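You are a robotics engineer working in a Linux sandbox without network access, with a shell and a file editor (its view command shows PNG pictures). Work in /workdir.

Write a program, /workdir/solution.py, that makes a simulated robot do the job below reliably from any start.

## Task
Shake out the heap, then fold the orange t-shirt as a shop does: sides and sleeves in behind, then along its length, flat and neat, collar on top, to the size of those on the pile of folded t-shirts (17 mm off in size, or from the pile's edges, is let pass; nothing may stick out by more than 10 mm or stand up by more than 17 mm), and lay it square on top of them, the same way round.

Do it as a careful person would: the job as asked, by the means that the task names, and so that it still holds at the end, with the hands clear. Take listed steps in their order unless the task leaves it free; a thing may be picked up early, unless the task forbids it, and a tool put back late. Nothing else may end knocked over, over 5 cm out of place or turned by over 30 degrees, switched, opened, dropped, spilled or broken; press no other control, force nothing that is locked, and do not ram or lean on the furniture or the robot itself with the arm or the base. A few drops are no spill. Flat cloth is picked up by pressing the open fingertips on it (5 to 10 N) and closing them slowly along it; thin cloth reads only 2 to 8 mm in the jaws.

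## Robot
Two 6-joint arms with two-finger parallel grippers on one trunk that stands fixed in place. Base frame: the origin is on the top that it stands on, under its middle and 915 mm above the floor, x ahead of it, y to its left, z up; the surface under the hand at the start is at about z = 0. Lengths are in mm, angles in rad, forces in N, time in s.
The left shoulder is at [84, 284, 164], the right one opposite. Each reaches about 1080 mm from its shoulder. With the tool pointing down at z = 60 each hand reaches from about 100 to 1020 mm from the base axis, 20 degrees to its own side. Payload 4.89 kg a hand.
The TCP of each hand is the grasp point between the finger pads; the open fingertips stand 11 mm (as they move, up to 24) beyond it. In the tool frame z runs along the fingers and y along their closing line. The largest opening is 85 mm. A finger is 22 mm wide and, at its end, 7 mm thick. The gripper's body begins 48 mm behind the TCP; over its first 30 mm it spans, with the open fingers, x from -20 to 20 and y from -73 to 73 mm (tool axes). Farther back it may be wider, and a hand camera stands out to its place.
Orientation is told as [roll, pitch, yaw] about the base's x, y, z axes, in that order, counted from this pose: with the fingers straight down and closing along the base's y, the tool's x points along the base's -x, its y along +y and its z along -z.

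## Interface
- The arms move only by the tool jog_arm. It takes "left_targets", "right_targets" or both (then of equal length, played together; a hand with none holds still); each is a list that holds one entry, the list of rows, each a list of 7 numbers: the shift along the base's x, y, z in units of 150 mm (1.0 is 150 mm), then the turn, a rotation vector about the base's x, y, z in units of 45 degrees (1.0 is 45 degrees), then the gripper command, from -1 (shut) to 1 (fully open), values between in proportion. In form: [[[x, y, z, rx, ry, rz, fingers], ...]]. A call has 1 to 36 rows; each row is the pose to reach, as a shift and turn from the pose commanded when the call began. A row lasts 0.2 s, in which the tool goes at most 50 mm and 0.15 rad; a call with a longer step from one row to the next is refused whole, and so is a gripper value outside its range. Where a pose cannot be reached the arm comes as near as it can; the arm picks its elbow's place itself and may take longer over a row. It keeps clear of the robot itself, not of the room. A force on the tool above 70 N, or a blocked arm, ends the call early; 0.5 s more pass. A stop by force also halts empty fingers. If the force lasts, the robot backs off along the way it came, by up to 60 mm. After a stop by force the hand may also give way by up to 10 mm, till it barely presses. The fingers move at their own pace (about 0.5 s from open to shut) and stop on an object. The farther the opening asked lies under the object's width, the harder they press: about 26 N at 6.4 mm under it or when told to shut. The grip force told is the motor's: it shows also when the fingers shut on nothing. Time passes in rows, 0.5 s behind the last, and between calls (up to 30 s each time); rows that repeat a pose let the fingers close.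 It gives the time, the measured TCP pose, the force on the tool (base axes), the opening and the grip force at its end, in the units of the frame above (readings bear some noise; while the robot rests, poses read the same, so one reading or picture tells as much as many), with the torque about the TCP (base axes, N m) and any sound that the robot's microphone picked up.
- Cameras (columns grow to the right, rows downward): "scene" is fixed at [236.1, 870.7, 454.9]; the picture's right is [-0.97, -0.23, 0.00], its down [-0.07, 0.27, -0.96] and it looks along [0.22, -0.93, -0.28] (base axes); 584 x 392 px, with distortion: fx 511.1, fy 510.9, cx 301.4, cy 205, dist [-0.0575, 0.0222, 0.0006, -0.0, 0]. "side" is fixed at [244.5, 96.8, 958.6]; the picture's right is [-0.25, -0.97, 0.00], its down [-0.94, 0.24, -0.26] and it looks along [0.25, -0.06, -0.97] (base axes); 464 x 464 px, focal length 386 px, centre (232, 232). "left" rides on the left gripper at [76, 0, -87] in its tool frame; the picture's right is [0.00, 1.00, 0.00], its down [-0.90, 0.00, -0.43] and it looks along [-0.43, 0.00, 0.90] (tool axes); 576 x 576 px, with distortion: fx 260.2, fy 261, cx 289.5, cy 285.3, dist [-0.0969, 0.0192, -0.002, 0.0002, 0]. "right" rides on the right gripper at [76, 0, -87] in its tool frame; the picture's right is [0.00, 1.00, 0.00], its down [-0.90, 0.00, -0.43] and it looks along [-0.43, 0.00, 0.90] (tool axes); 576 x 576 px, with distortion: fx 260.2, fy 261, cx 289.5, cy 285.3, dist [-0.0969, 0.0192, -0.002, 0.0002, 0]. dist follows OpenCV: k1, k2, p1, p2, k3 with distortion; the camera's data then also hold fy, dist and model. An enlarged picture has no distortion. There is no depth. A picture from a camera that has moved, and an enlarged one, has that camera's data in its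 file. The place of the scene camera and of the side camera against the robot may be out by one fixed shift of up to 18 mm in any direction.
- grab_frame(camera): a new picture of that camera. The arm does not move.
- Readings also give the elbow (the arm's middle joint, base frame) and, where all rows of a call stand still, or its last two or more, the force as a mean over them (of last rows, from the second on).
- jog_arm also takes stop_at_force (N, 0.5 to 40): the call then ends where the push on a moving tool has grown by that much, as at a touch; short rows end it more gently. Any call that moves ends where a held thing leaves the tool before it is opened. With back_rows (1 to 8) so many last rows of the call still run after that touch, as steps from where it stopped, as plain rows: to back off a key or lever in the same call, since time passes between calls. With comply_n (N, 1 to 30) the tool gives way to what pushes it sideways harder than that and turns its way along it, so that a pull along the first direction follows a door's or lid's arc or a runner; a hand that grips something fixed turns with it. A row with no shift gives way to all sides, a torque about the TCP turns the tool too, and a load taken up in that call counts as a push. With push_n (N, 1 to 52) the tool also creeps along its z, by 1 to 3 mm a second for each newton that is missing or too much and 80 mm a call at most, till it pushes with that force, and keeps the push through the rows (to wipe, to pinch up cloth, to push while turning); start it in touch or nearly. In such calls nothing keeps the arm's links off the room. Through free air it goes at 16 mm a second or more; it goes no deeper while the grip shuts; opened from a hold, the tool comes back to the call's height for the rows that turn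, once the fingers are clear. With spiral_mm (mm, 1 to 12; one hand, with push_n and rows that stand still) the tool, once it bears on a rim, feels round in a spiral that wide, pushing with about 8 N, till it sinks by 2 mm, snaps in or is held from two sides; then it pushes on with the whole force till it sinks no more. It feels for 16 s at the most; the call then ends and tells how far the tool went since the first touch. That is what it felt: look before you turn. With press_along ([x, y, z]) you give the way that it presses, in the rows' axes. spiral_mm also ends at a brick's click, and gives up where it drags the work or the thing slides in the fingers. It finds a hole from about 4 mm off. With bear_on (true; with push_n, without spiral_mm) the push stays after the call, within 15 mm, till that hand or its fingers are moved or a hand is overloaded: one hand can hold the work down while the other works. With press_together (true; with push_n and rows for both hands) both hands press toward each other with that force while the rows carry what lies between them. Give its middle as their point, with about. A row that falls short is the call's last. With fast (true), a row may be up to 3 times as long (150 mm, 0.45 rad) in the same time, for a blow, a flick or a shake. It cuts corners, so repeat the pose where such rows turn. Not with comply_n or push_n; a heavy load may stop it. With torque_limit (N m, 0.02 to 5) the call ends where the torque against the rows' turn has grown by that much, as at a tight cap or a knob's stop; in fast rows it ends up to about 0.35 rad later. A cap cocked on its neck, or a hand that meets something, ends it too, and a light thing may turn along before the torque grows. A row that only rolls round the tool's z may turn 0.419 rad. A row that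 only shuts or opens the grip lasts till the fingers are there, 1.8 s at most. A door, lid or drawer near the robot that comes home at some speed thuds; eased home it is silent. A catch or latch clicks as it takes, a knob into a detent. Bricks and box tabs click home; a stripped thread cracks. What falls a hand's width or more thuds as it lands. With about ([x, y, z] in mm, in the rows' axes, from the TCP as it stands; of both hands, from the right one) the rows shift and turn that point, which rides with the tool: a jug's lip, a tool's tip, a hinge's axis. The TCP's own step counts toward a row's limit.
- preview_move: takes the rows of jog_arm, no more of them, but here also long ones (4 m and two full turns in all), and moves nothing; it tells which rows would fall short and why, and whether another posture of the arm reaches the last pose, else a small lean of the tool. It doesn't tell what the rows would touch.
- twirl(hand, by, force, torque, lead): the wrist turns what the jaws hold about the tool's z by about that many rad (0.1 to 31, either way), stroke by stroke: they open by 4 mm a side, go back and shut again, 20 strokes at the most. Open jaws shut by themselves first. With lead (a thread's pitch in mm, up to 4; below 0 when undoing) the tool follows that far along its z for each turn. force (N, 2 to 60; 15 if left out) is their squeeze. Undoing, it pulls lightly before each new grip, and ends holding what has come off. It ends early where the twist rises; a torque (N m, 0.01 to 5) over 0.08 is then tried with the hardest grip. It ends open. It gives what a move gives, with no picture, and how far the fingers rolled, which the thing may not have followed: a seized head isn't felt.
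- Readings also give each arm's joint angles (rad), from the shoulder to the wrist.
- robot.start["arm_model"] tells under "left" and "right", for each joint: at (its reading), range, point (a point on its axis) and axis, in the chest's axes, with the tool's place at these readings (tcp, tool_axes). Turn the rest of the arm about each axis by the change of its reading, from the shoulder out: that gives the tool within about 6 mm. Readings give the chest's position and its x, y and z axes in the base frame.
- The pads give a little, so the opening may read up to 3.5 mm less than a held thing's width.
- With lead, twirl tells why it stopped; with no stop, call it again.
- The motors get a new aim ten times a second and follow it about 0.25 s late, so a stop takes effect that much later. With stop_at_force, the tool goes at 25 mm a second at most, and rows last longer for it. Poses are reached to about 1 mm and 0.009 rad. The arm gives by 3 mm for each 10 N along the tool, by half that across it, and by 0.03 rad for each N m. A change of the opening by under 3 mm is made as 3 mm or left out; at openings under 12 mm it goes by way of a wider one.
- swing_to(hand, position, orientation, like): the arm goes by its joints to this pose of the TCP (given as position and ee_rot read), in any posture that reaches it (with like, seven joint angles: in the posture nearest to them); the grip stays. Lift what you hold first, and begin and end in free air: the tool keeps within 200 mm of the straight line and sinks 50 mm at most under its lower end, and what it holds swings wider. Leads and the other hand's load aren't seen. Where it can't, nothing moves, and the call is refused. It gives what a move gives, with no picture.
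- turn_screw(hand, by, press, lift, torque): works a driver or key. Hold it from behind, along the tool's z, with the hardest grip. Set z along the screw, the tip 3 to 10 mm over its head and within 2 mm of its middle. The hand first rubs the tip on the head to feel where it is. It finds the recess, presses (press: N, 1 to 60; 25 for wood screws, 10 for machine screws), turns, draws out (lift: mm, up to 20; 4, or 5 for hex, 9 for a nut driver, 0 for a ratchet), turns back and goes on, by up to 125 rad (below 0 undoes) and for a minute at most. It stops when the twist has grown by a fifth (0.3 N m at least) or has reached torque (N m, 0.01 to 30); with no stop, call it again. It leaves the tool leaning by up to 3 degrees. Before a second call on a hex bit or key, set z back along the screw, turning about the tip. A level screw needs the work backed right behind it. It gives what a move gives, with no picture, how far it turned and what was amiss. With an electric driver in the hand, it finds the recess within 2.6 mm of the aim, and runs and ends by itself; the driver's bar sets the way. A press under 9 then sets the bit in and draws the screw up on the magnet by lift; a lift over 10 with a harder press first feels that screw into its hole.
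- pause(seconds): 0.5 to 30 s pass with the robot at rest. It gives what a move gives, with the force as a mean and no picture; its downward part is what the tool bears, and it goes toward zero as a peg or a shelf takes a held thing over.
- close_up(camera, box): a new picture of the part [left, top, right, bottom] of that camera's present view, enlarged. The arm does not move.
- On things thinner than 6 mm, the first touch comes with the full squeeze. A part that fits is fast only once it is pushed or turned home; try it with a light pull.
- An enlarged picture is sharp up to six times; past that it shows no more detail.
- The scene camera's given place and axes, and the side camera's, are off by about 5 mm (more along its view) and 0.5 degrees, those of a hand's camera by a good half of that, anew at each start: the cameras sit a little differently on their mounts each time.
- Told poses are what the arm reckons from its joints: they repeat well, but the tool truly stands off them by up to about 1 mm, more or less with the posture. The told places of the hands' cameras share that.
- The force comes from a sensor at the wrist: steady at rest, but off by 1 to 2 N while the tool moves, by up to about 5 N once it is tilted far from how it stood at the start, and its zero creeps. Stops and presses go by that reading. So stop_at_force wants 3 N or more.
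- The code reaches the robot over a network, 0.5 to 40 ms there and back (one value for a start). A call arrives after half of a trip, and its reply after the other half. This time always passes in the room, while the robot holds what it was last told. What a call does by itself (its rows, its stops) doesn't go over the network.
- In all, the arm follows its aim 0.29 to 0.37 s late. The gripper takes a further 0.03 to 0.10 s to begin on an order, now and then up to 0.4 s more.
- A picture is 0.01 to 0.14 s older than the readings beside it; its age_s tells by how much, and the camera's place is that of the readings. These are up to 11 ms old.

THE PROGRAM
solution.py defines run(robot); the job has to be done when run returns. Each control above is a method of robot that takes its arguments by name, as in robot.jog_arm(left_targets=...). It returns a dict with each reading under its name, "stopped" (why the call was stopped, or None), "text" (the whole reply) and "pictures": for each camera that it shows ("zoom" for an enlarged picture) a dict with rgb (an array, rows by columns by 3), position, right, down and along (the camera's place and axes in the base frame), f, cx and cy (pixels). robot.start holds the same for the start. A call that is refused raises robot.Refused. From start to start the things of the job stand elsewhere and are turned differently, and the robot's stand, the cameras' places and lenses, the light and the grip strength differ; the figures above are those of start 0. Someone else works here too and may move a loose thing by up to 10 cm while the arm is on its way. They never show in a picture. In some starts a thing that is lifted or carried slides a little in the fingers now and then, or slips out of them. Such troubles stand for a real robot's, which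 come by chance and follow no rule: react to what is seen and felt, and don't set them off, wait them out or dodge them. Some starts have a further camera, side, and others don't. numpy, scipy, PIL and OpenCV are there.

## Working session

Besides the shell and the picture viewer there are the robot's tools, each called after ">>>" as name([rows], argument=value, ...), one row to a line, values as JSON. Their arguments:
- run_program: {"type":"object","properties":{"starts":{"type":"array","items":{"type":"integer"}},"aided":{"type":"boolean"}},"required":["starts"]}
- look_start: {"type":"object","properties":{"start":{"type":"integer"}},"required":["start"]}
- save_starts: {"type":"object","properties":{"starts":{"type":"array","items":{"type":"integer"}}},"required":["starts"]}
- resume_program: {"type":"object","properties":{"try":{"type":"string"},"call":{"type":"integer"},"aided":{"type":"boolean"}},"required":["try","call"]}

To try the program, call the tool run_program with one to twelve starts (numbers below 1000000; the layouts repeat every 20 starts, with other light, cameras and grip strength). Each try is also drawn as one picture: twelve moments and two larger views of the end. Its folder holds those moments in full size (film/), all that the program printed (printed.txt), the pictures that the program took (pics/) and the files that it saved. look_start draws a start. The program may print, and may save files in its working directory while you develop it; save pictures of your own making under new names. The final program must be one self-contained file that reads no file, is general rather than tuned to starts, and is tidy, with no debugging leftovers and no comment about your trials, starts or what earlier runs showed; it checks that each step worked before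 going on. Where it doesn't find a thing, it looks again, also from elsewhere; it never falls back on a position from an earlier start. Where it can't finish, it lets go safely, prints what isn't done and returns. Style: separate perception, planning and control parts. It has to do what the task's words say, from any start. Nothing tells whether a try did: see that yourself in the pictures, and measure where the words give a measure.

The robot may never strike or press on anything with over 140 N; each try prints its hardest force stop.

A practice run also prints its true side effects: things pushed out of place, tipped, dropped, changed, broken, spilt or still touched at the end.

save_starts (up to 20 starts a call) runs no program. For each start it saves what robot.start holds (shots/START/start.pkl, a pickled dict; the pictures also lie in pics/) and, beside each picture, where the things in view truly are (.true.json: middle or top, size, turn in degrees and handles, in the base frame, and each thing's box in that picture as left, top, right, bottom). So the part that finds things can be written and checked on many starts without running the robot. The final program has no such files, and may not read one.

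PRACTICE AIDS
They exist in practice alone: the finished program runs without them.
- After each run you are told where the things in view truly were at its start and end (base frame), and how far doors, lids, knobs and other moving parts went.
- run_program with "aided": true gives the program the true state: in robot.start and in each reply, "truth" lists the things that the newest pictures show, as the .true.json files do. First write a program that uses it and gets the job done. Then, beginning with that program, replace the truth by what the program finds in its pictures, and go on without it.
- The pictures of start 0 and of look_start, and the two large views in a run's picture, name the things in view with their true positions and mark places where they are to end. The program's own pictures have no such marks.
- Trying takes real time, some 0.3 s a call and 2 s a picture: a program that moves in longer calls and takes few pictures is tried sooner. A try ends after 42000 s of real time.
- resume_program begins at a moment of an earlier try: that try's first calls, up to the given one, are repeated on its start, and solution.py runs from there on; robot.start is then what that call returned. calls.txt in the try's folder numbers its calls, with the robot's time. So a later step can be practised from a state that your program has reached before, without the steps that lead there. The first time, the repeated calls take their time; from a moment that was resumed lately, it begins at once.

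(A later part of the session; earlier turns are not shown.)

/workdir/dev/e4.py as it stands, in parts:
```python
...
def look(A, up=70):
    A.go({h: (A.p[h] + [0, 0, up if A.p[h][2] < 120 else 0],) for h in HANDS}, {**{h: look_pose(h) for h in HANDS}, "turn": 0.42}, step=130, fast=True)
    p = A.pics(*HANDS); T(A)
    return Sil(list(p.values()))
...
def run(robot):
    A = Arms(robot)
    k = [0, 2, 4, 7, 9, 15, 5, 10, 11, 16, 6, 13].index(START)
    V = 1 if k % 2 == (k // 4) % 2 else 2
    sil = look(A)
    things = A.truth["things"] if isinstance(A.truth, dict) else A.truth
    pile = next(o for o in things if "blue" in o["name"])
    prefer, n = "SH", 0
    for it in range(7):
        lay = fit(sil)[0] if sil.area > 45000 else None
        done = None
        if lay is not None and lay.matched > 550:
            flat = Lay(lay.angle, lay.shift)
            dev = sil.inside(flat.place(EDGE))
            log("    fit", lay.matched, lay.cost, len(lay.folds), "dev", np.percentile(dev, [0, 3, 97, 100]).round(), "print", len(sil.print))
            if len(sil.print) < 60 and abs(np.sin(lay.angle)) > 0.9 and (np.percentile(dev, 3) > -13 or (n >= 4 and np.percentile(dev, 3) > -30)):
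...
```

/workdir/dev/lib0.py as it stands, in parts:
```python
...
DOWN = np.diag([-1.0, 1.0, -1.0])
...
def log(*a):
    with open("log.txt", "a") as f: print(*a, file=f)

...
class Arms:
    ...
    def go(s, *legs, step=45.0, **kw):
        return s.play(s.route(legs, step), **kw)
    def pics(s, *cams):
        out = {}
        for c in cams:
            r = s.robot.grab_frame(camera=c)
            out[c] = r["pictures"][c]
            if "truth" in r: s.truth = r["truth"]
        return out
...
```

>>> run_program(starts=[0,2,4,7,9,15,5,10,11,16,6,13], aided=true)

```text
start 0: the program crashed; ended at 2 s after 3 calls; force stops 0; side effects: none; picture: runs/005_start0/film.png
truly, at the start (base frame, mm): orange t-shirt middle [358.0, 80.0, 35.0], its own corners (two of the hem, then the upper outer ends) [[402.0, 73.0, 1.0], [352.0, 53.0, 2.0], [242.0, 70.0, 1.0], [398.0, 138.0, 1.0]], the middle of its top edge [329.0, 81.0, 56.0], 18% lying open; salad spinner lid middle [578.0, 530.0, 148.0], turned to -0.0 degrees (shut 0.0, open 100.0); salad spinner crank middle [580.0, 375.0, 69.0], turned to -0.0 degrees (shut 0.0, open 360.0); nutcracker lever middle [832.0, 358.0, 245.0], turned to 85.0 degrees (shut 0.0, open 85.0); salad spinner basket middle [580.0, 530.0, 63.0], turned to 0.0 degrees (shut 0.0, open 90.0); salad spinner middle [580.0, 522.0, 70.0], turned -90.0 degrees; paper towel roll middle [792.0, 495.0, 140.0], turned -3.0 degrees; walnut middle [680.0, 289.0, 14.0], turned -80.0 degrees; sealed box of foil sheets middle [765.0, -100.0, 45.0], turned -76.0 degrees; ramekin middle [592.0, -240.0, 23.0], turned -102.0 degrees; walnut middle [697.0, 217.0, 14.0], turned -59.0 degrees; walnut middle [674.0, 141.0, 14.0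], turned 8.0 degrees; nutcracker middle [825.0, 255.0, 37.0], turned -4.0 degrees; folded blue t-shirt middle [299.0, 514.0, 31.0], turned -85.0 degrees; folded green t-shirt middle [304.0, 513.0, 10.0], turned -86.0 degrees
truly, at the end (base frame, mm): orange t-shirt middle [358.0, 80.0, 35.0], its own corners (two of the hem, then the upper outer ends) [[402.0, 73.0, 1.0], [352.0, 53.0, 2.0], [242.0, 70.0, 1.0], [398.0, 138.0, 1.0]], the middle of its top edge [329.0, 81.0, 56.0], 18% lying open
truly, parts that move: salad spinner lid turns from 0 (shut) to 100 (open) degrees: -0 at the start, -0 to -0 on the way, -0 at the end; salad spinner crank turns from 0 (shut) to 360 (open) degrees: -0 at the start, -0 to -0 on the way, -0 at the end; nutcracker lever turns from 0 (shut) to 85 (open) degrees: 85 at the start, 85 to 85 on the way, 85 at the end; salad spinner basket turns from 0 (shut) to 90 (open) degrees: 0 at the start, 0 to 0 on the way, 0 at the end
Traceback (most recent call last):
  File "solution.py", line 537, in run
    pile = next(o for o in things if "blue" in o["name"])
StopIteration

start 2: the program crashed; ended at 2 s after 3 calls; force stops 0; side effects: none; picture: runs/005_start2/film.png
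truly, at the start (base frame, mm): orange t-shirt middle [354.0, 77.0, 32.0], its own corners (two of the hem, then the upper outer ends) [[350.0, 156.0, 1.0], [358.0, 84.0, 1.0], [256.0, 28.0, 1.0], [431.0, 132.0, 1.0]], the middle of its top edge [332.0, -7.0, 5.0], 21% lying open; salad spinner lid middle [578.0, 530.0, 148.0], turned to -0.0 degrees (shut 0.0, open 100.0); salad spinner crank middle [580.0, 375.0, 69.0], turned to -0.0 degrees (shut 0.0, open 360.0); salad spinner basket middle [580.0, 530.0, 63.0], turned to 0.0 degrees (shut 0.0, open 90.0); salad spinner middle [580.0, 522.0, 70.0], turned -90.0 degrees; nutcracker lever middle [825.0, 384.0, 245.0], turned to 85.0 degrees (shut 0.0, open 85.0); ramekin middle [571.0, -223.0, 23.0], turned -116.0 degrees; paper towel roll middle [810.0, 509.0, 140.0], turned -2.0 degrees; sealed box of foil sheets middle [765.0, -100.0, 45.0], turned -76.0 degrees; walnut middle [658.0, 289.0, 14.0], turned -74.0 degrees; walnut middle [694.0, 209.0, 14.0], turned -62.0 degrees; folded blue t-shirt middle [273.0, 518.0, 31.0], turned -109.0 degrees; rinsed brussels sprout middle [782.0, 624.0, 16.0], turned 5.0 degrees; hand coffee mill crank middle [465.0, 810.0, 169.0], turned to 0.0 degrees (shut 0.0, open 360.0); folded green t-shirt middle [272.0, 514.0, 10.0], turned -111.0 degrees; nutcracker middle [826.0, 281.0, 37.0], turned 1.0 degrees
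truly, at the end (base frame, mm): orange t-shirt middle [354.0, 77.0, 32.0], its own corners (two of the hem, then the upper outer ends) [[350.0, 156.0, 1.0], [358.0, 84.0, 1.0], [256.0, 28.0, 1.0], [431.0, 132.0, 1.0]], the middle of its top edge [332.0, -7.0, 5.0], 21% lying open
truly, parts that move: salad spinner lid turns from 0 (shut) to 100 (open) degrees: -0 at the start, -0 to -0 on the way, -0 at the end; salad spinner crank turns from 0 (shut) to 360 (open) degrees: -0 at the start, -0 to -0 on the way, -0 at the end; salad spinner basket turns from 0 (shut) to 90 (open) degrees: 0 at the start, 0 to 0 on the way, 0 at the end; nutcracker lever turns from 0 (shut) to 85 (open) degrees: 85 at the start, 85 to 85 on the way, 85 at the end; hand coffee mill crank turns from 0 (shut) to 360 (open) degrees: 0 at the start, 0 to 0 on the way, 0 at the end
Traceback (most recent call last):
  File "solution.py", line 537, in run
    pile = next(o for o in things if "blue" in o["name"])
StopIteration

start 4: the program crashed; ended at 2 s after 3 calls; force stops 0; side effects: none; picture: runs/005_start4/film.png
truly, at the start (base frame, mm): orange t-shirt middle [332.0, 80.0, 35.0], its own corners (two of the hem, then the upper outer ends) [[288.0, 87.0, 1.0], [338.0, 107.0, 2.0], [448.0, 89.0, 1.0], [292.0, 22.0, 1.0]], the middle of its top edge [362.0, 79.0, 56.0], 18% lying open; salad spinner lid middle [578.0, 530.0, 148.0], turned to -0.0 degrees (shut 0.0, open 100.0); salad spinner crank middle [580.0, 375.0, 69.0], turned to -0.0 degrees (shut 0.0, open 360.0); salad spinner basket middle [580.0, 530.0, 63.0], turned to 0.0 degrees (shut 0.0, open 90.0); salad spinner middle [580.0, 522.0, 70.0], turned -90.0 degrees; nutcracker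 lever middle [827.0, 362.0, 245.0], turned to 85.0 degrees (shut 0.0, open 85.0); walnut middle [665.0, 292.0, 14.0], turned -57.0 degrees; sealed box of foil sheets middle [765.0, -100.0, 45.0], turned -76.0 degrees; paper towel roll middle [809.0, 497.0, 140.0], turned -1.0 degrees; ramekin middle [540.0, -270.0, 23.0], turned -103.0 degrees; walnut middle [687.0, 141.0, 14.0], turned 1.0 degrees; walnut middle [686.0, 211.0, 14.0], turned -31.0 degrees; folded blue t-shirt middle [284.0, 533.0, 31.0], turned -103.0 degrees; folded green t-shirt middle [284.0, 525.0, 10.0], turned -105.0 degrees; nutcracker middle [826.0, 259.0, 37.0], turned -1.0 degrees
truly, at the end (base frame, mm): orange t-shirt middle [332.0, 80.0, 35.0], its own corners (two of the hem, then the upper outer ends) [[288.0, 87.0, 1.0], [338.0, 107.0, 2.0], [448.0, 89.0, 1.0], [292.0, 22.0, 1.0]], the middle of its top edge [362.0, 79.0, 56.0], 18% lying open
truly, parts that move: salad spinner lid turns from 0 (shut) to 100 (open) degrees: -0 at the start, -0 to -0 on the way, -0 at the end; salad spinner crank turns from 0 (shut) to 360 (open) degrees: -0 at the start, -0 to -0 on the way, -0 at the end; salad spinner basket turns from 0 (shut) to 90 (open) degrees: 0 at the start, 0 to 0 on the way, 0 at the end; nutcracker lever turns from 0 (shut) to 85 (open) degrees: 85 at the start, 85 to 85 on the way, 85 at the end
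Traceback (most recent call last):
  File "solution.py", line 537, in run
    pile = next(o for o in things if "blue" in o["name"])
StopIteration

start 7: the program crashed; ended at 2 s after 3 calls; force stops 0; side effects: none; picture: runs/005_start7/film.png
truly, at the start (base frame, mm): orange t-shirt middle [336.0, 83.0, 32.0], its own corners (two of the hem, then the upper outer ends) [[340.0, 4.0, 1.0], [332.0, 76.0, 1.0], [434.0, 132.0, 1.0], [259.0, 28.0, 1.0]], the middle of its top edge [358.0, 167.0, 5.0], 21% lying open; salad spinner lid middle [578.0, 530.0, 148.0], turned to -0.0 degrees (shut 0.0, open 100.0); salad spinner crank middle [580.0, 375.0, 69.0], turned to -0.0 degrees (shut 0.0, open 360.0); salad spinner basket middle [580.0, 530.0, 63.0], turned to 0.0 degrees (shut 0.0, open 90.0); salad spinner middle [580.0, 522.0, 70.0], turned -90.0 degrees; nutcracker lever middle [824.0, 374.0, 245.0], turned to 85.0 degrees (shut 0.0, open 85.0); paper towel roll middle [790.0, 501.0, 140.0], turned -1.0 degrees; sealed box of foil sheets middle [765.0, -100.0, 45.0], turned -76.0 degrees; ramekin middle [582.0, -240.0, 23.0], turned -79.0 degrees; folded blue t-shirt middle [305.0, 506.0, 31.0], turned -86.0 degrees; walnut middle [707.0, 128.0, 14.0], turned -10.0 degrees; hand coffee mill crank middle [465.0, 810.0, 169.0], turned to 0.0 degrees (shut 0.0, open 360.0); walnut middle [659.0, 272.0, 14.0], turned -75.0 degrees; folded green t-shirt middle [309.0, 504.0, 10.0], turned -87.0 degrees; walnut middle [687.0, 206.0, 14.0], turned -50.0 degrees
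truly, at the end (base frame, mm): orange t-shirt middle [336.0, 83.0, 32.0], its own corners (two of the hem, then the upper outer ends) [[340.0, 4.0, 1.0], [332.0, 76.0, 1.0], [434.0, 132.0, 1.0], [259.0, 28.0, 1.0]], the middle of its top edge [358.0, 167.0, 5.0], 21% lying open
truly, parts that move: salad spinner lid turns from 0 (shut) to 100 (open) degrees: -0 at the start, -0 to -0 on the way, -0 at the end; salad spinner crank turns from 0 (shut) to 360 (open) degrees: -0 at the start, -0 to -0 on the way, -0 at the end; salad spinner basket turns from 0 (shut) to 90 (open) degrees: 0 at the start, 0 to 0 on the way, 0 at the end; nutcracker lever turns from 0 (shut) to 85 (open) degrees: 85 at the start, 85 to 85 on the way, 85 at the end; hand coffee mill crank turns from 0 (shut) to 360 (open) degrees: 0 at the start, 0 to 0 on the way, 0 at the end
Traceback (most recent call last):
  File "solution.py", line 537, in run
    pile = next(o for o in things if "blue" in o["name"])
StopIteration

start 9: the program crashed; ended at 3 s after 3 calls; force stops 0; side effects: none; picture: runs/005_start9/film.png
truly, at the start (base frame, mm): orange t-shirt middle [358.0, 80.0, 35.0], its own corners (two of the hem, then the upper outer ends) [[402.0, 73.0, 1.0], [352.0, 53.0, 2.0], [242.0, 71.0, 1.0], [398.0, 138.0, 1.0]], the middle of its top edge [329.0, 81.0, 56.0], 18% lying open; nutcracker lever middle [816.0, 350.0, 245.0], turned to 85.0 degrees (shut 0.0, open 85.0); salad spinner crank middle [580.0, 375.0, 69.0], turned to -0.0 degrees (shut 0.0, open 360.0); salad spinner lid middle [578.0, 530.0, 148.0], turned to -0.0 degrees (shut 0.0, open 100.0); paper towel roll middle [805.0, 501.0, 140.0], turned -10.0 degrees; salad spinner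 middle [580.0, 522.0, 70.0], turned -90.0 degrees; salad spinner basket middle [580.0, 530.0, 63.0], turned to 0.0 degrees (shut 0.0, open 90.0); walnut middle [684.0, 279.0, 14.0], turned -67.0 degrees; walnut middle [687.0, 206.0, 14.0], turned -50.0 degrees; nutcracker middle [815.0, 247.0, 37.0], turned -1.0 degrees; walnut middle [673.0, 136.0, 14.0], turned -9.0 degrees; ramekin middle [582.0, -243.0, 23.0], turned -65.0 degrees; sealed box of foil sheets middle [765.0, -100.0, 45.0], turned -76.0 degrees; folded blue t-shirt middle [291.0, 510.0, 31.0], turned -96.0 degrees; folded green t-shirt middle [292.0, 500.0, 10.0], turned -97.0 degrees
truly, at the end (base frame, mm): orange t-shirt middle [358.0, 80.0, 35.0], its own corners (two of the hem, then the upper outer ends) [[402.0, 73.0, 1.0], [352.0, 53.0, 2.0], [242.0, 71.0, 1.0], [398.0, 138.0, 1.0]], the middle of its top edge [329.0, 81.0, 56.0], 18% lying open
truly, parts that move: nutcracker lever turns from 0 (shut) to 85 (open) degrees: 85 at the start, 85 to 85 on the way, 85 at the end; salad spinner crank turns from 0 (shut) to 360 (open) degrees: -0 at the start, -0 to -0 on the way, -0 at the end; salad spinner lid turns from 0 (shut) to 100 (open) degrees: -0 at the start, -0 to -0 on the way, -0 at the end; salad spinner basket turns from 0 (shut) to 90 (open) degrees: 0 at the start, 0 to 0 on the way, 0 at the end
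Traceback (most recent call last):
  File "solution.py", line 537, in run
    pile = next(o for o in things if "blue" in o["name"])
StopIteration

start 15: the program crashed; ended at 2 s after 3 calls; force stops 0; side effects: none; picture: runs/005_start15/film.png
truly, at the start (base frame, mm): orange t-shirt middle [354.0, 77.0, 32.0], its own corners (two of the hem, then the upper outer ends) [[350.0, 156.0, 1.0], [358.0, 84.0, 1.0], [256.0, 28.0, 1.0], [431.0, 132.0, 1.0]], the middle of its top edge [332.0, -7.0, 5.0], 21% lying open; salad spinner lid middle [578.0, 530.0, 148.0], turned to -0.0 degrees (shut 0.0, open 100.0); salad spinner crank middle [580.0, 375.0, 69.0], turned to -0.0 degrees (shut 0.0, open 360.0); nutcracker lever middle [834.0, 361.0, 245.0], turned to 85.0 degrees (shut 0.0, open 85.0); ramekin middle [584.0, -208.0, 23.0], turned -97.0 degrees; salad spinner basket middle [580.0, 530.0, 63.0], turned to 0.0 degrees (shut 0.0, open 90.0); salad spinner middle [580.0, 522.0, 70.0], turned -90.0 degrees; sealed box of foil sheets middle [765.0, -100.0, 45.0], turned -76.0 degrees; walnut middle [664.0, 280.0, 14.0], turned -88.0 degrees; walnut middle [670.0, 212.0, 14.0], turned -55.0 degrees; paper towel roll middle [846.0, 499.0, 140.0], turned 1.0 degrees; folded blue t-shirt middle [305.0, 526.0, 31.0], turned -92.0 degrees; folded green t-shirt middle [306.0, 520.0, 10.0], turned -93.0 degrees; walnut middle [674.0, 145.0, 14.0], turned -11.0 degrees
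truly, at the end (base frame, mm): orange t-shirt middle [354.0, 77.0, 32.0], its own corners (two of the hem, then the upper outer ends) [[350.0, 156.0, 1.0], [358.0, 84.0, 1.0], [256.0, 28.0, 1.0], [431.0, 132.0, 1.0]], the middle of its top edge [332.0, -7.0, 5.0], 21% lying open
truly, parts that move: salad spinner lid turns from 0 (shut) to 100 (open) degrees: -0 at the start, -0 to -0 on the way, -0 at the end; salad spinner crank turns from 0 (shut) to 360 (open) degrees: -0 at the start, -0 to -0 on the way, -0 at the end; nutcracker lever turns from 0 (shut) to 85 (open) degrees: 85 at the start, 85 to 85 on the way, 85 at the end; salad spinner basket turns from 0 (shut) to 90 (open) degrees: 0 at the start, 0 to 0 on the way, 0 at the end
Traceback (most recent call last):
  File "solution.py", line 537, in run
    pile = next(o for o in things if "blue" in o["name"])
StopIteration

start 5: the program crashed; ended at 2 s after 3 calls; force stops 0; side effects: none; picture: runs/005_start5/film.png
truly, at the start (base frame, mm): orange t-shirt middle [332.0, 80.0, 35.0], its own corners (two of the hem, then the upper outer ends) [[288.0, 87.0, 1.0], [338.0, 107.0, 2.0], [448.0, 89.0, 1.0], [292.0, 22.0, 1.0]], the middle of its top edge [362.0, 79.0, 56.0], 18% lying open; salad spinner crank middle [580.0, 375.0, 69.0], turned to -0.0 degrees (shut 0.0, open 360.0); salad spinner lid middle [578.0, 530.0, 148.0], turned to -0.0 degrees (shut 0.0, open 100.0); salad spinner middle [580.0, 522.0, 70.0], turned -90.0 degrees; salad spinner basket middle [580.0, 530.0, 63.0], turned to 0.0 degrees (shut 0.0, open 90.0); nutcracker lever middle [835.0, 382.0, 245.0], turned to 85.0 degrees (shut 0.0, open 85.0); sealed box of foil sheets middle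 [765.0, -100.0, 45.0], turned -76.0 degrees; ramekin middle [554.0, -256.0, 23.0], turned -72.0 degrees; walnut middle [662.0, 122.0, 14.0], turned -21.0 degrees; walnut middle [704.0, 273.0, 14.0], turned -111.0 degrees; walnut middle [687.0, 206.0, 14.0], turned -50.0 degrees; folded blue t-shirt middle [300.0, 500.0, 31.0], turned -100.0 degrees; paper towel roll middle [819.0, 512.0, 140.0], turned 2.0 degrees; folded green t-shirt middle [300.0, 489.0, 10.0], turned -101.0 degrees
truly, at the end (base frame, mm): orange t-shirt middle [332.0, 80.0, 35.0], its own corners (two of the hem, then the upper outer ends) [[288.0, 87.0, 1.0], [338.0, 107.0, 2.0], [448.0, 89.0, 1.0], [292.0, 22.0, 1.0]], the middle of its top edge [362.0, 79.0, 56.0], 18% lying open
truly, parts that move: salad spinner crank turns from 0 (shut) to 360 (open) degrees: -0 at the start, -0 to -0 on the way, -0 at the end; salad spinner lid turns from 0 (shut) to 100 (open) degrees: -0 at the start, -0 to -0 on the way, -0 at the end; salad spinner basket turns from 0 (shut) to 90 (open) degrees: 0 at the start, 0 to 0 on the way, 0 at the end; nutcracker lever turns from 0 (shut) to 85 (open) degrees: 85 at the start, 85 to 85 on the way, 85 at the end
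Traceback (most recent call last):
  File "solution.py", line 537, in run
    pile = next(o for o in things if "blue" in o["name"])
StopIteration

start 10: the program crashed; ended at 1 s after 3 calls; force stops 0; side effects: none; picture: runs/005_start10/film.png
truly, at the start (base frame, mm): orange t-shirt middle [336.0, 83.0, 32.0], its own corners (two of the hem, then the upper outer ends) [[340.0, 4.0, 1.0], [332.0, 76.0, 1.0], [434.0, 132.0, 1.0], [259.0, 28.0, 1.0]], the middle of its top edge [358.0, 167.0, 5.0], 21% lying open; salad spinner lid middle [578.0, 530.0, 148.0], turned to -0.0 degrees (shut 0.0, open 100.0); salad spinner crank middle [580.0, 375.0, 69.0], turned to -0.0 degrees (shut 0.0, open 360.0); salad spinner basket middle [580.0, 530.0, 63.0], turned to 0.0 degrees (shut 0.0, open 90.0); salad spinner middle [580.0, 522.0, 70.0], turned -90.0 degrees; nutcracker lever middle [829.0, 372.0, 245.0], turned to 85.0 degrees (shut 0.0, open 85.0); ramekin middle [586.0, -217.0, 23.0], turned -89.0 degrees; paper towel roll middle [817.0, 499.0, 140.0], turned -1.0 degrees; sealed box of foil sheets middle [765.0, -100.0, 45.0], turned -76.0 degrees; folded blue t-shirt middle [304.0, 499.0, 31.0], turned -86.0 degrees; walnut middle [697.0, 273.0, 14.0], turned -78.0 degrees; folded green t-shirt middle [309.0, 497.0, 10.0], turned -87.0 degrees; walnut middle [687.0, 206.0, 14.0], turned -50.0 degrees
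truly, at the end (base frame, mm): orange t-shirt middle [336.0, 83.0, 32.0], its own corners (two of the hem, then the upper outer ends) [[340.0, 4.0, 1.0], [332.0, 76.0, 1.0], [434.0, 132.0, 1.0], [259.0, 28.0, 1.0]], the middle of its top edge [358.0, 167.0, 5.0], 21% lying open
truly, parts that move: salad spinner lid turns from 0 (shut) to 100 (open) degrees: -0 at the start, -0 to -0 on the way, -0 at the end; salad spinner crank turns from 0 (shut) to 360 (open) degrees: -0 at the start, -0 to -0 on the way, -0 at the end; salad spinner basket turns from 0 (shut) to 90 (open) degrees: 0 at the start, 0 to 0 on the way, 0 at the end; nutcracker lever turns from 0 (shut) to 85 (open) degrees: 85 at the start, 85 to 85 on the way, 85 at the end
Traceback (most recent call last):
  File "solution.py", line 537, in run
    pile = next(o for o in things if "blue" in o["name"])
StopIteration

start 11: the program crashed; ended at 2 s after 3 calls; force stops 0; side effects: none; picture: runs/005_start11/film.png
truly, at the start (base frame, mm): orange t-shirt middle [358.0, 80.0, 35.0], its own corners (two of the hem, then the upper outer ends) [[402.0, 73.0, 1.0], [352.0, 53.0, 2.0], [242.0, 71.0, 1.0], [398.0, 138.0, 1.0]], the middle of its top edge [329.0, 81.0, 56.0], 18% lying open; salad spinner lid middle [578.0, 530.0, 148.0], turned to -0.0 degrees (shut 0.0, open 100.0); salad spinner crank middle [580.0, 375.0, 69.0], turned to -0.0 degrees (shut 0.0, open 360.0); ramekin middle [569.0, -214.0, 23.0], turned -85.0 degrees; salad spinner basket middle [580.0, 530.0, 63.0], turned to 0.0 degrees (shut 0.0, open 90.0); salad spinner middle [580.0, 522.0, 70.0], turned -90.0 degrees; nutcracker lever middle [819.0, 367.0, 245.0], turned to 85.0 degrees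 (shut 0.0, open 85.0); sealed box of foil sheets middle [765.0, -100.0, 45.0], turned -76.0 degrees; walnut middle [698.0, 286.0, 14.0], turned -73.0 degrees; paper towel roll middle [832.0, 502.0, 140.0], turned -1.0 degrees; walnut middle [666.0, 214.0, 14.0], turned -40.0 degrees; folded blue t-shirt middle [283.0, 502.0, 31.0], turned -100.0 degrees; folded green t-shirt middle [284.0, 491.0, 10.0], turned -101.0 degrees; walnut middle [663.0, 153.0, 14.0], turned -6.0 degrees; nutcracker middle [817.0, 264.0, 37.0], turned -1.0 degrees
truly, at the end (base frame, mm): orange t-shirt middle [358.0, 80.0, 35.0], its own corners (two of the hem, then the upper outer ends) [[402.0, 73.0, 1.0], [352.0, 53.0, 2.0], [242.0, 71.0, 1.0], [398.0, 138.0, 1.0]], the middle of its top edge [329.0, 81.0, 56.0], 18% lying open
truly, parts that move: salad spinner lid turns from 0 (shut) to 100 (open) degrees: -0 at the start, -0 to -0 on the way, -0 at the end; salad spinner crank turns from 0 (shut) to 360 (open) degrees: -0 at the start, -0 to -0 on the way, -0 at the end; salad spinner basket turns from 0 (shut) to 90 (open) degrees: 0 at the start, 0 to 0 on the way, 0 at the end; nutcracker lever turns from 0 (shut) to 85 (open) degrees: 85 at the start, 85 to 85 on the way, 85 at the end
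Traceback (most recent call last):
  File "solution.py", line 537, in run
    pile = next(o for o in things if "blue" in o["name"])
StopIteration

start 16: the program crashed; ended at 2 s after 3 calls; force stops 0; side effects: none; picture: runs/005_start16/film.png
truly, at the start (base frame, mm): orange t-shirt middle [354.0, 77.0, 32.0], its own corners (two of the hem, then the upper outer ends) [[350.0, 156.0, 1.0], [358.0, 84.0, 1.0], [256.0, 28.0, 1.0], [431.0, 132.0, 1.0]], the middle of its top edge [332.0, -7.0, 5.0], 21% lying open; salad spinner crank middle [580.0, 375.0, 69.0], turned to -0.0 degrees (shut 0.0, open 360.0); salad spinner lid middle [578.0, 530.0, 148.0], turned to -0.0 degrees (shut 0.0, open 100.0); walnut middle [664.0, 290.0, 14.0], turned -97.0 degrees; nutcracker lever middle [821.0, 363.0, 245.0], turned to 85.0 degrees (shut 0.0, open 85.0); salad spinner middle [580.0, 522.0, 70.0], turned -90.0 degrees; salad spinner basket middle [580.0, 530.0, 63.0], turned to 0.0 degrees (shut 0.0, open 90.0); walnut middle [678.0, 212.0, 14.0], turned -16.0 degrees; walnut middle [691.0, 154.0, 14.0], turned -8.0 degrees; paper towel roll middle [808.0, 501.0, 140.0], turned 2.0 degrees; sealed box of foil sheets middle [765.0, -100.0, 45.0], turned -76.0 degrees; ramekin middle [575.0, -257.0, 23.0], turned -84.0 degrees; nutcracker middle [822.0, 260.0, 37.0], turned 0.0 degrees; folded blue t-shirt middle [275.0, 532.0, 31.0], turned -67.0 degrees; folded green t-shirt middle [278.0, 527.0, 10.0], turned -69.0 degrees
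truly, at the end (base frame, mm): orange t-shirt middle [354.0, 77.0, 32.0], its own corners (two of the hem, then the upper outer ends) [[350.0, 156.0, 1.0], [358.0, 84.0, 1.0], [256.0, 28.0, 1.0], [431.0, 132.0, 1.0]], the middle of its top edge [332.0, -7.0, 5.0], 21% lying open
truly, parts that move: salad spinner crank turns from 0 (shut) to 360 (open) degrees: -0 at the start, -0 to -0 on the way, -0 at the end; salad spinner lid turns from 0 (shut) to 100 (open) degrees: -0 at the start, -0 to -0 on the way, -0 at the end; nutcracker lever turns from 0 (shut) to 85 (open) degrees: 85 at the start, 85 to 85 on the way, 85 at the end; salad spinner basket turns from 0 (shut) to 90 (open) degrees: 0 at the start, 0 to 0 on the way, 0 at the end
Traceback (most recent call last):
  File "solution.py", line 537, in run
    pile = next(o for o in things if "blue" in o["name"])
StopIteration

start 6: the program crashed; ended at 2 s after 3 calls; force stops 0; side effects: none; picture: runs/005_start6/film.png
truly, at the start (base frame, mm): orange t-shirt middle [332.0, 80.0, 35.0], its own corners (two of the hem, then the upper outer ends) [[288.0, 87.0, 1.0], [338.0, 107.0, 2.0], [448.0, 89.0, 1.0], [292.0, 22.0, 1.0]], the middle of its top edge [362.0, 79.0, 56.0], 18% lying open; ramekin middle [559.0, -247.0, 23.0], turned -75.0 degrees; sealed box of foil sheets middle [765.0, -100.0, 45.0], turned -76.0 degrees; salad spinner crank middle [580.0, 375.0, 69.0], turned to -0.0 degrees (shut 0.0, open 360.0); salad spinner lid middle [578.0, 530.0, 148.0], turned to -0.0 degrees (shut 0.0, open 100.0); salad spinner basket middle [580.0, 530.0, 63.0], turned to 0.0 degrees (shut 0.0, open 90.0); salad spinner middle [580.0, 522.0, 70.0], turned -90.0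 degrees; nutcracker lever middle [838.0, 363.0, 245.0], turned to 85.0 degrees (shut 0.0, open 85.0); walnut middle [677.0, 279.0, 14.0], turned -73.0 degrees; folded blue t-shirt middle [270.0, 503.0, 31.0], turned -89.0 degrees; walnut middle [687.0, 206.0, 14.0], turned -50.0 degrees; walnut middle [658.0, 144.0, 14.0], turned -5.0 degrees; folded green t-shirt middle [272.0, 498.0, 10.0], turned -91.0 degrees
truly, at the end (base frame, mm): orange t-shirt middle [332.0, 80.0, 35.0], its own corners (two of the hem, then the upper outer ends) [[288.0, 87.0, 1.0], [338.0, 107.0, 2.0], [448.0, 89.0, 1.0], [292.0, 22.0, 1.0]], the middle of its top edge [362.0, 79.0, 56.0], 18% lying open
truly, parts that move: salad spinner crank turns from 0 (shut) to 360 (open) degrees: -0 at the start, -0 to -0 on the way, -0 at the end; salad spinner lid turns from 0 (shut) to 100 (open) degrees: -0 at the start, -0 to -0 on the way, -0 at the end; salad spinner basket turns from 0 (shut) to 90 (open) degrees: 0 at the start, 0 to 0 on the way, 0 at the end; nutcracker lever turns from 0 (shut) to 85 (open) degrees: 85 at the start, 85 to 85 on the way, 85 at the end
Traceback (most recent call last):
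  File "solution.py", line 537, in run
    pile = next(o for o in things if "blue" in o["name"])
StopIteration

start 13: the program crashed; ended at 2 s after 3 calls; force stops 0; side effects: none; picture: runs/005_start13/film.png
truly, at the start (base frame, mm): orange t-shirt middle [336.0, 83.0, 32.0], its own corners (two of the hem, then the upper outer ends) [[340.0, 4.0, 1.0], [332.0, 76.0, 1.0], [434.0, 132.0, 1.0], [259.0, 28.0, 1.0]], the middle of its top edge [358.0, 167.0, 5.0], 21% lying open; salad spinner lid middle [578.0, 530.0, 148.0], turned to -0.0 degrees (shut 0.0, open 100.0); salad spinner crank middle [580.0, 375.0, 69.0], turned to -0.0 degrees (shut 0.0, open 360.0); salad spinner basket middle [580.0, 530.0, 63.0], turned to 0.0 degrees (shut 0.0, open 90.0); salad spinner middle [580.0, 522.0, 70.0], turned -90.0 degrees; nutcracker lever middle [810.0, 358.0, 245.0], turned to 85.0 degrees (shut 0.0, open 85.0); paper towel roll middle [800.0, 485.0, 140.0], turned -2.0 degrees; ramekin middle [552.0, -221.0, 23.0], turned -81.0 degrees; sealed box of foil sheets middle [765.0, -100.0, 45.0], turned -76.0 degrees; walnut middle [684.0, 271.0, 14.0], turned -82.0 degrees; walnut middle [675.0, 124.0, 14.0], turned -18.0 degrees; walnut middle [687.0, 206.0, 14.0], turned -50.0 degrees; folded blue t-shirt middle [296.0, 527.0, 31.0], turned -106.0 degrees; hand coffee mill crank middle [465.0, 810.0, 169.0], turned to 0.0 degrees (shut 0.0, open 360.0); folded green t-shirt middle [295.0, 521.0, 10.0], turned -108.0 degrees; nutcracker middle [814.0, 255.0, 37.0], turned 2.0 degrees
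truly, at the end (base frame, mm): orange t-shirt middle [336.0, 83.0, 32.0], its own corners (two of the hem, then the upper outer ends) [[340.0, 4.0, 1.0], [332.0, 76.0, 1.0], [434.0, 132.0, 1.0], [259.0, 28.0, 1.0]], the middle of its top edge [358.0, 167.0, 5.0], 21% lying open
truly, parts that move: salad spinner lid turns from 0 (shut) to 100 (open) degrees: -0 at the start, -0 to -0 on the way, -0 at the end; salad spinner crank turns from 0 (shut) to 360 (open) degrees: -0 at the start, -0 to -0 on the way, -0 at the end; salad spinner basket turns from 0 (shut) to 90 (open) degrees: 0 at the start, 0 to 0 on the way, 0 at the end; nutcracker lever turns from 0 (shut) to 85 (open) degrees: 85 at the start, 85 to 85 on the way, 85 at the end; hand coffee mill crank turns from 0 (shut) to 360 (open) degrees: 0 at the start, 0 to 0 on the way, 0 at the end
Traceback (most recent call last):
  File "solution.py", line 537, in run
    pile = next(o for o in things if "blue" in o["name"])
StopIteration
```

```bash
cd /workdir && python3 - <<'E'
import pickle
s=pickle.load(open('shots/0/start.pkl','rb'))
print(s.keys())
E
cat dev/mock.py; ls shots/0 shots/0/pics; python3 -c "
import json;t=json.load(open('/workdir/shots/0/pics/000_side.true.json'));t=t['things'] if isinstance(t,dict) else t
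print([o for o in t if 'blue' in o['name']])"; cat runs/005_start0/log.txt; ls runs/005_start0 runs/005_start0/pics
```

```text
dict_keys(['stopped', 'text', 'clock', 'left_position', 'left_ee_rot', 'left_ft_force', 'left_torque', 'left_width', 'left_grasp_force', 'left_joint angles', 'left_elbow', 'right_position', 'right_ee_rot', 'right_ft_force', 'right_torque', 'right_width', 'right_grasp_force', 'right_joint angles', 'right_elbow', 'chest position', 'chest axes', 'pictures', 'arm_model'])
# dry run without physics: fake robot that shows a drawn shirt, to catch exceptions and over-long rows
import sys,os,pickle,numpy as np,cv2,json
src=open('/workdir/solution.py').read()
os.makedirs('/tmp/mock_start0',exist_ok=True); os.chdir('/tmp/mock_start0'); os.system('rm -f /tmp/mock_start0/*')
ns={}; exec(compile(src,'solution.py','exec'),ns)
from scipy.spatial.transform import Rotation as Rot
st=pickle.load(open('/workdir/shots/0/start.pkl','rb')); truth=json.load(open('/workdir/shots/0/pics/000_side.true.json'))['things']
sys.path.insert(0,'/workdir/dev'); import lib0
import glob
P=sorted(glob.glob('/workdir/runs/004_start0/pics/*.png'))
seq=[{'left':lib0.load_pic('/workdir/runs/003_start2/pics/002_left.png'),'right':lib0.load_pic('/workdir/runs/003_start2/pics/003_right.png')},{'left':lib0.load_pic(P[16]),'right':lib0.load_pic(P[17])}]
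def flat():
    im=np.zeros((700,1000,3),np.uint8); im[:]=(200,150,95)
    Q=ns['OUTLINE']@ns['turn2'](np.pi/2).T+[150,80]
    cv2.fillPoly(im,[np.stack([500-Q[:,1],700-Q[:,0]],1).astype(np.int32)],(200,90,35))
    p=dict(rgb=im,position=np.array([350,0,5000.]),right=np.array([0,-1,0.]),down=np.array([-1,0,0.]),along=np.array([0,0,-1.]),f=5000.,cx=500,cy=350)
    return {'left':p,'right':p}
class R:
    class Refused(Exception): pass
    def __init__(s): s.start=st; s.r=dict(st); s.n=0
    def jog_arm(s,left_targets=None,right_targets=None,fast=False,**kw):
        s.n+=1; r=dict(s.r)
        for h,t in (('left',left_targets),('right',right_targets)):
            if t is None: continue
            a=np.vstack([np.zeros(7),t[0]]); assert len(a)<=37 and np.isfinite(a).all() and abs(a[:,6]).max()<=1
            assert np.linalg.norm(np.diff(a[:,:3],axis=0),axis=1).max()*150<=(150 if fast else 50),('long',s.n)
            q=Rot.from_rotvec(a[:,3:6]*np.pi/4); assert (q[1:]*q[:-1].inv()).magnitude().max()<=(0.45 if fast else 0.15),('turn',s.n)
            r[h+'_position']=list(np.array(r[h+'_position'])+a[-1,:3]*150); r[h+'_ee_rot']=list((q[-1]*Rot.from_euler('xyz',r[h+'_ee_rot'])).as_euler('xyz')); r[h+'_width']=max(4,(a[-1,6]+1)*42.5); n=len(a)-1
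        r['clock']+=n*0.2+0.5; s.r=r; return r
    def grab_frame(s,camera):
        t=s.r['clock']; d=seq[0] if t<5 else seq[1] if t<T1 else flat()
        return dict(s.r,pictures={camera:d.get(camera,d['left'])},truth=truth)
T1=float(sys.argv[1]) if len(sys.argv)>1 else 45
r=R(); ns['run'](r); print('clock',r.r['clock'],'calls',r.n)
shots/0:
pics
start.pkl

shots/0/pics:
000_left.json
000_left.png
000_left.true.json
000_right.json
000_right.png
000_right.true.json
000_scene.json
000_scene.png
000_scene.true.json
000_side.json
000_side.png
000_side.true.json
[{'name': 'folded blue t-shirt', 'centre': [299.0, 514.0, 31.0], 'size': [189.0, 229.0, 21.0], 'yaw': -85.0, 'tilt': 0, 'foot_top_z': [21.0, 42.0], 'box': [0, 308, 93, 422]}]
    truth [[402, 73, 1], [352, 53, 2], [242, 70, 1], [398, 138, 1]] neck [329.0, 81.0, 56.0] open 0.18 top 117.0
runs/005_start0:
calls.txt
film
film.png
log.txt
pics
printed.txt
solution.py

runs/005_start0/pics:
000_left.json
000_left.png
000_right.json
000_right.png
000_scene.json
000_scene.png
000_side.json
000_side.png
002_left.json
002_left.png
003_right.json
003_right.png
```

```bash
cd /workdir && python3 - <<'E'
s=open('dev/e4.py').read()
s=s.replace('''    sil = look(A)
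    things = A.truth["things"] if isinstance(A.truth, dict) else A.truth
    pile = next(o for o in things if "blue" in o["name"])
''','''    A.go({"left": ([370, 510, 330], DOWN, 1.0)}, step=130, fast=True)
    A.pics("left")
    things = A.truth["things"] if isinstance(A.truth, dict) else A.truth
    pile = next((o for o in things if "blue" in o["name"]), {"centre": [290, 510], "yaw": -90})
    log("pile", pile)
    sil = look(A)
''')
open('dev/e4.py','w').write(s)
E
cat dev/lib0.py dev/match.py dev/e4.py > solution.py && python3 dev/mock.py
```

```text
clock 88.39999999999999 calls 46
```

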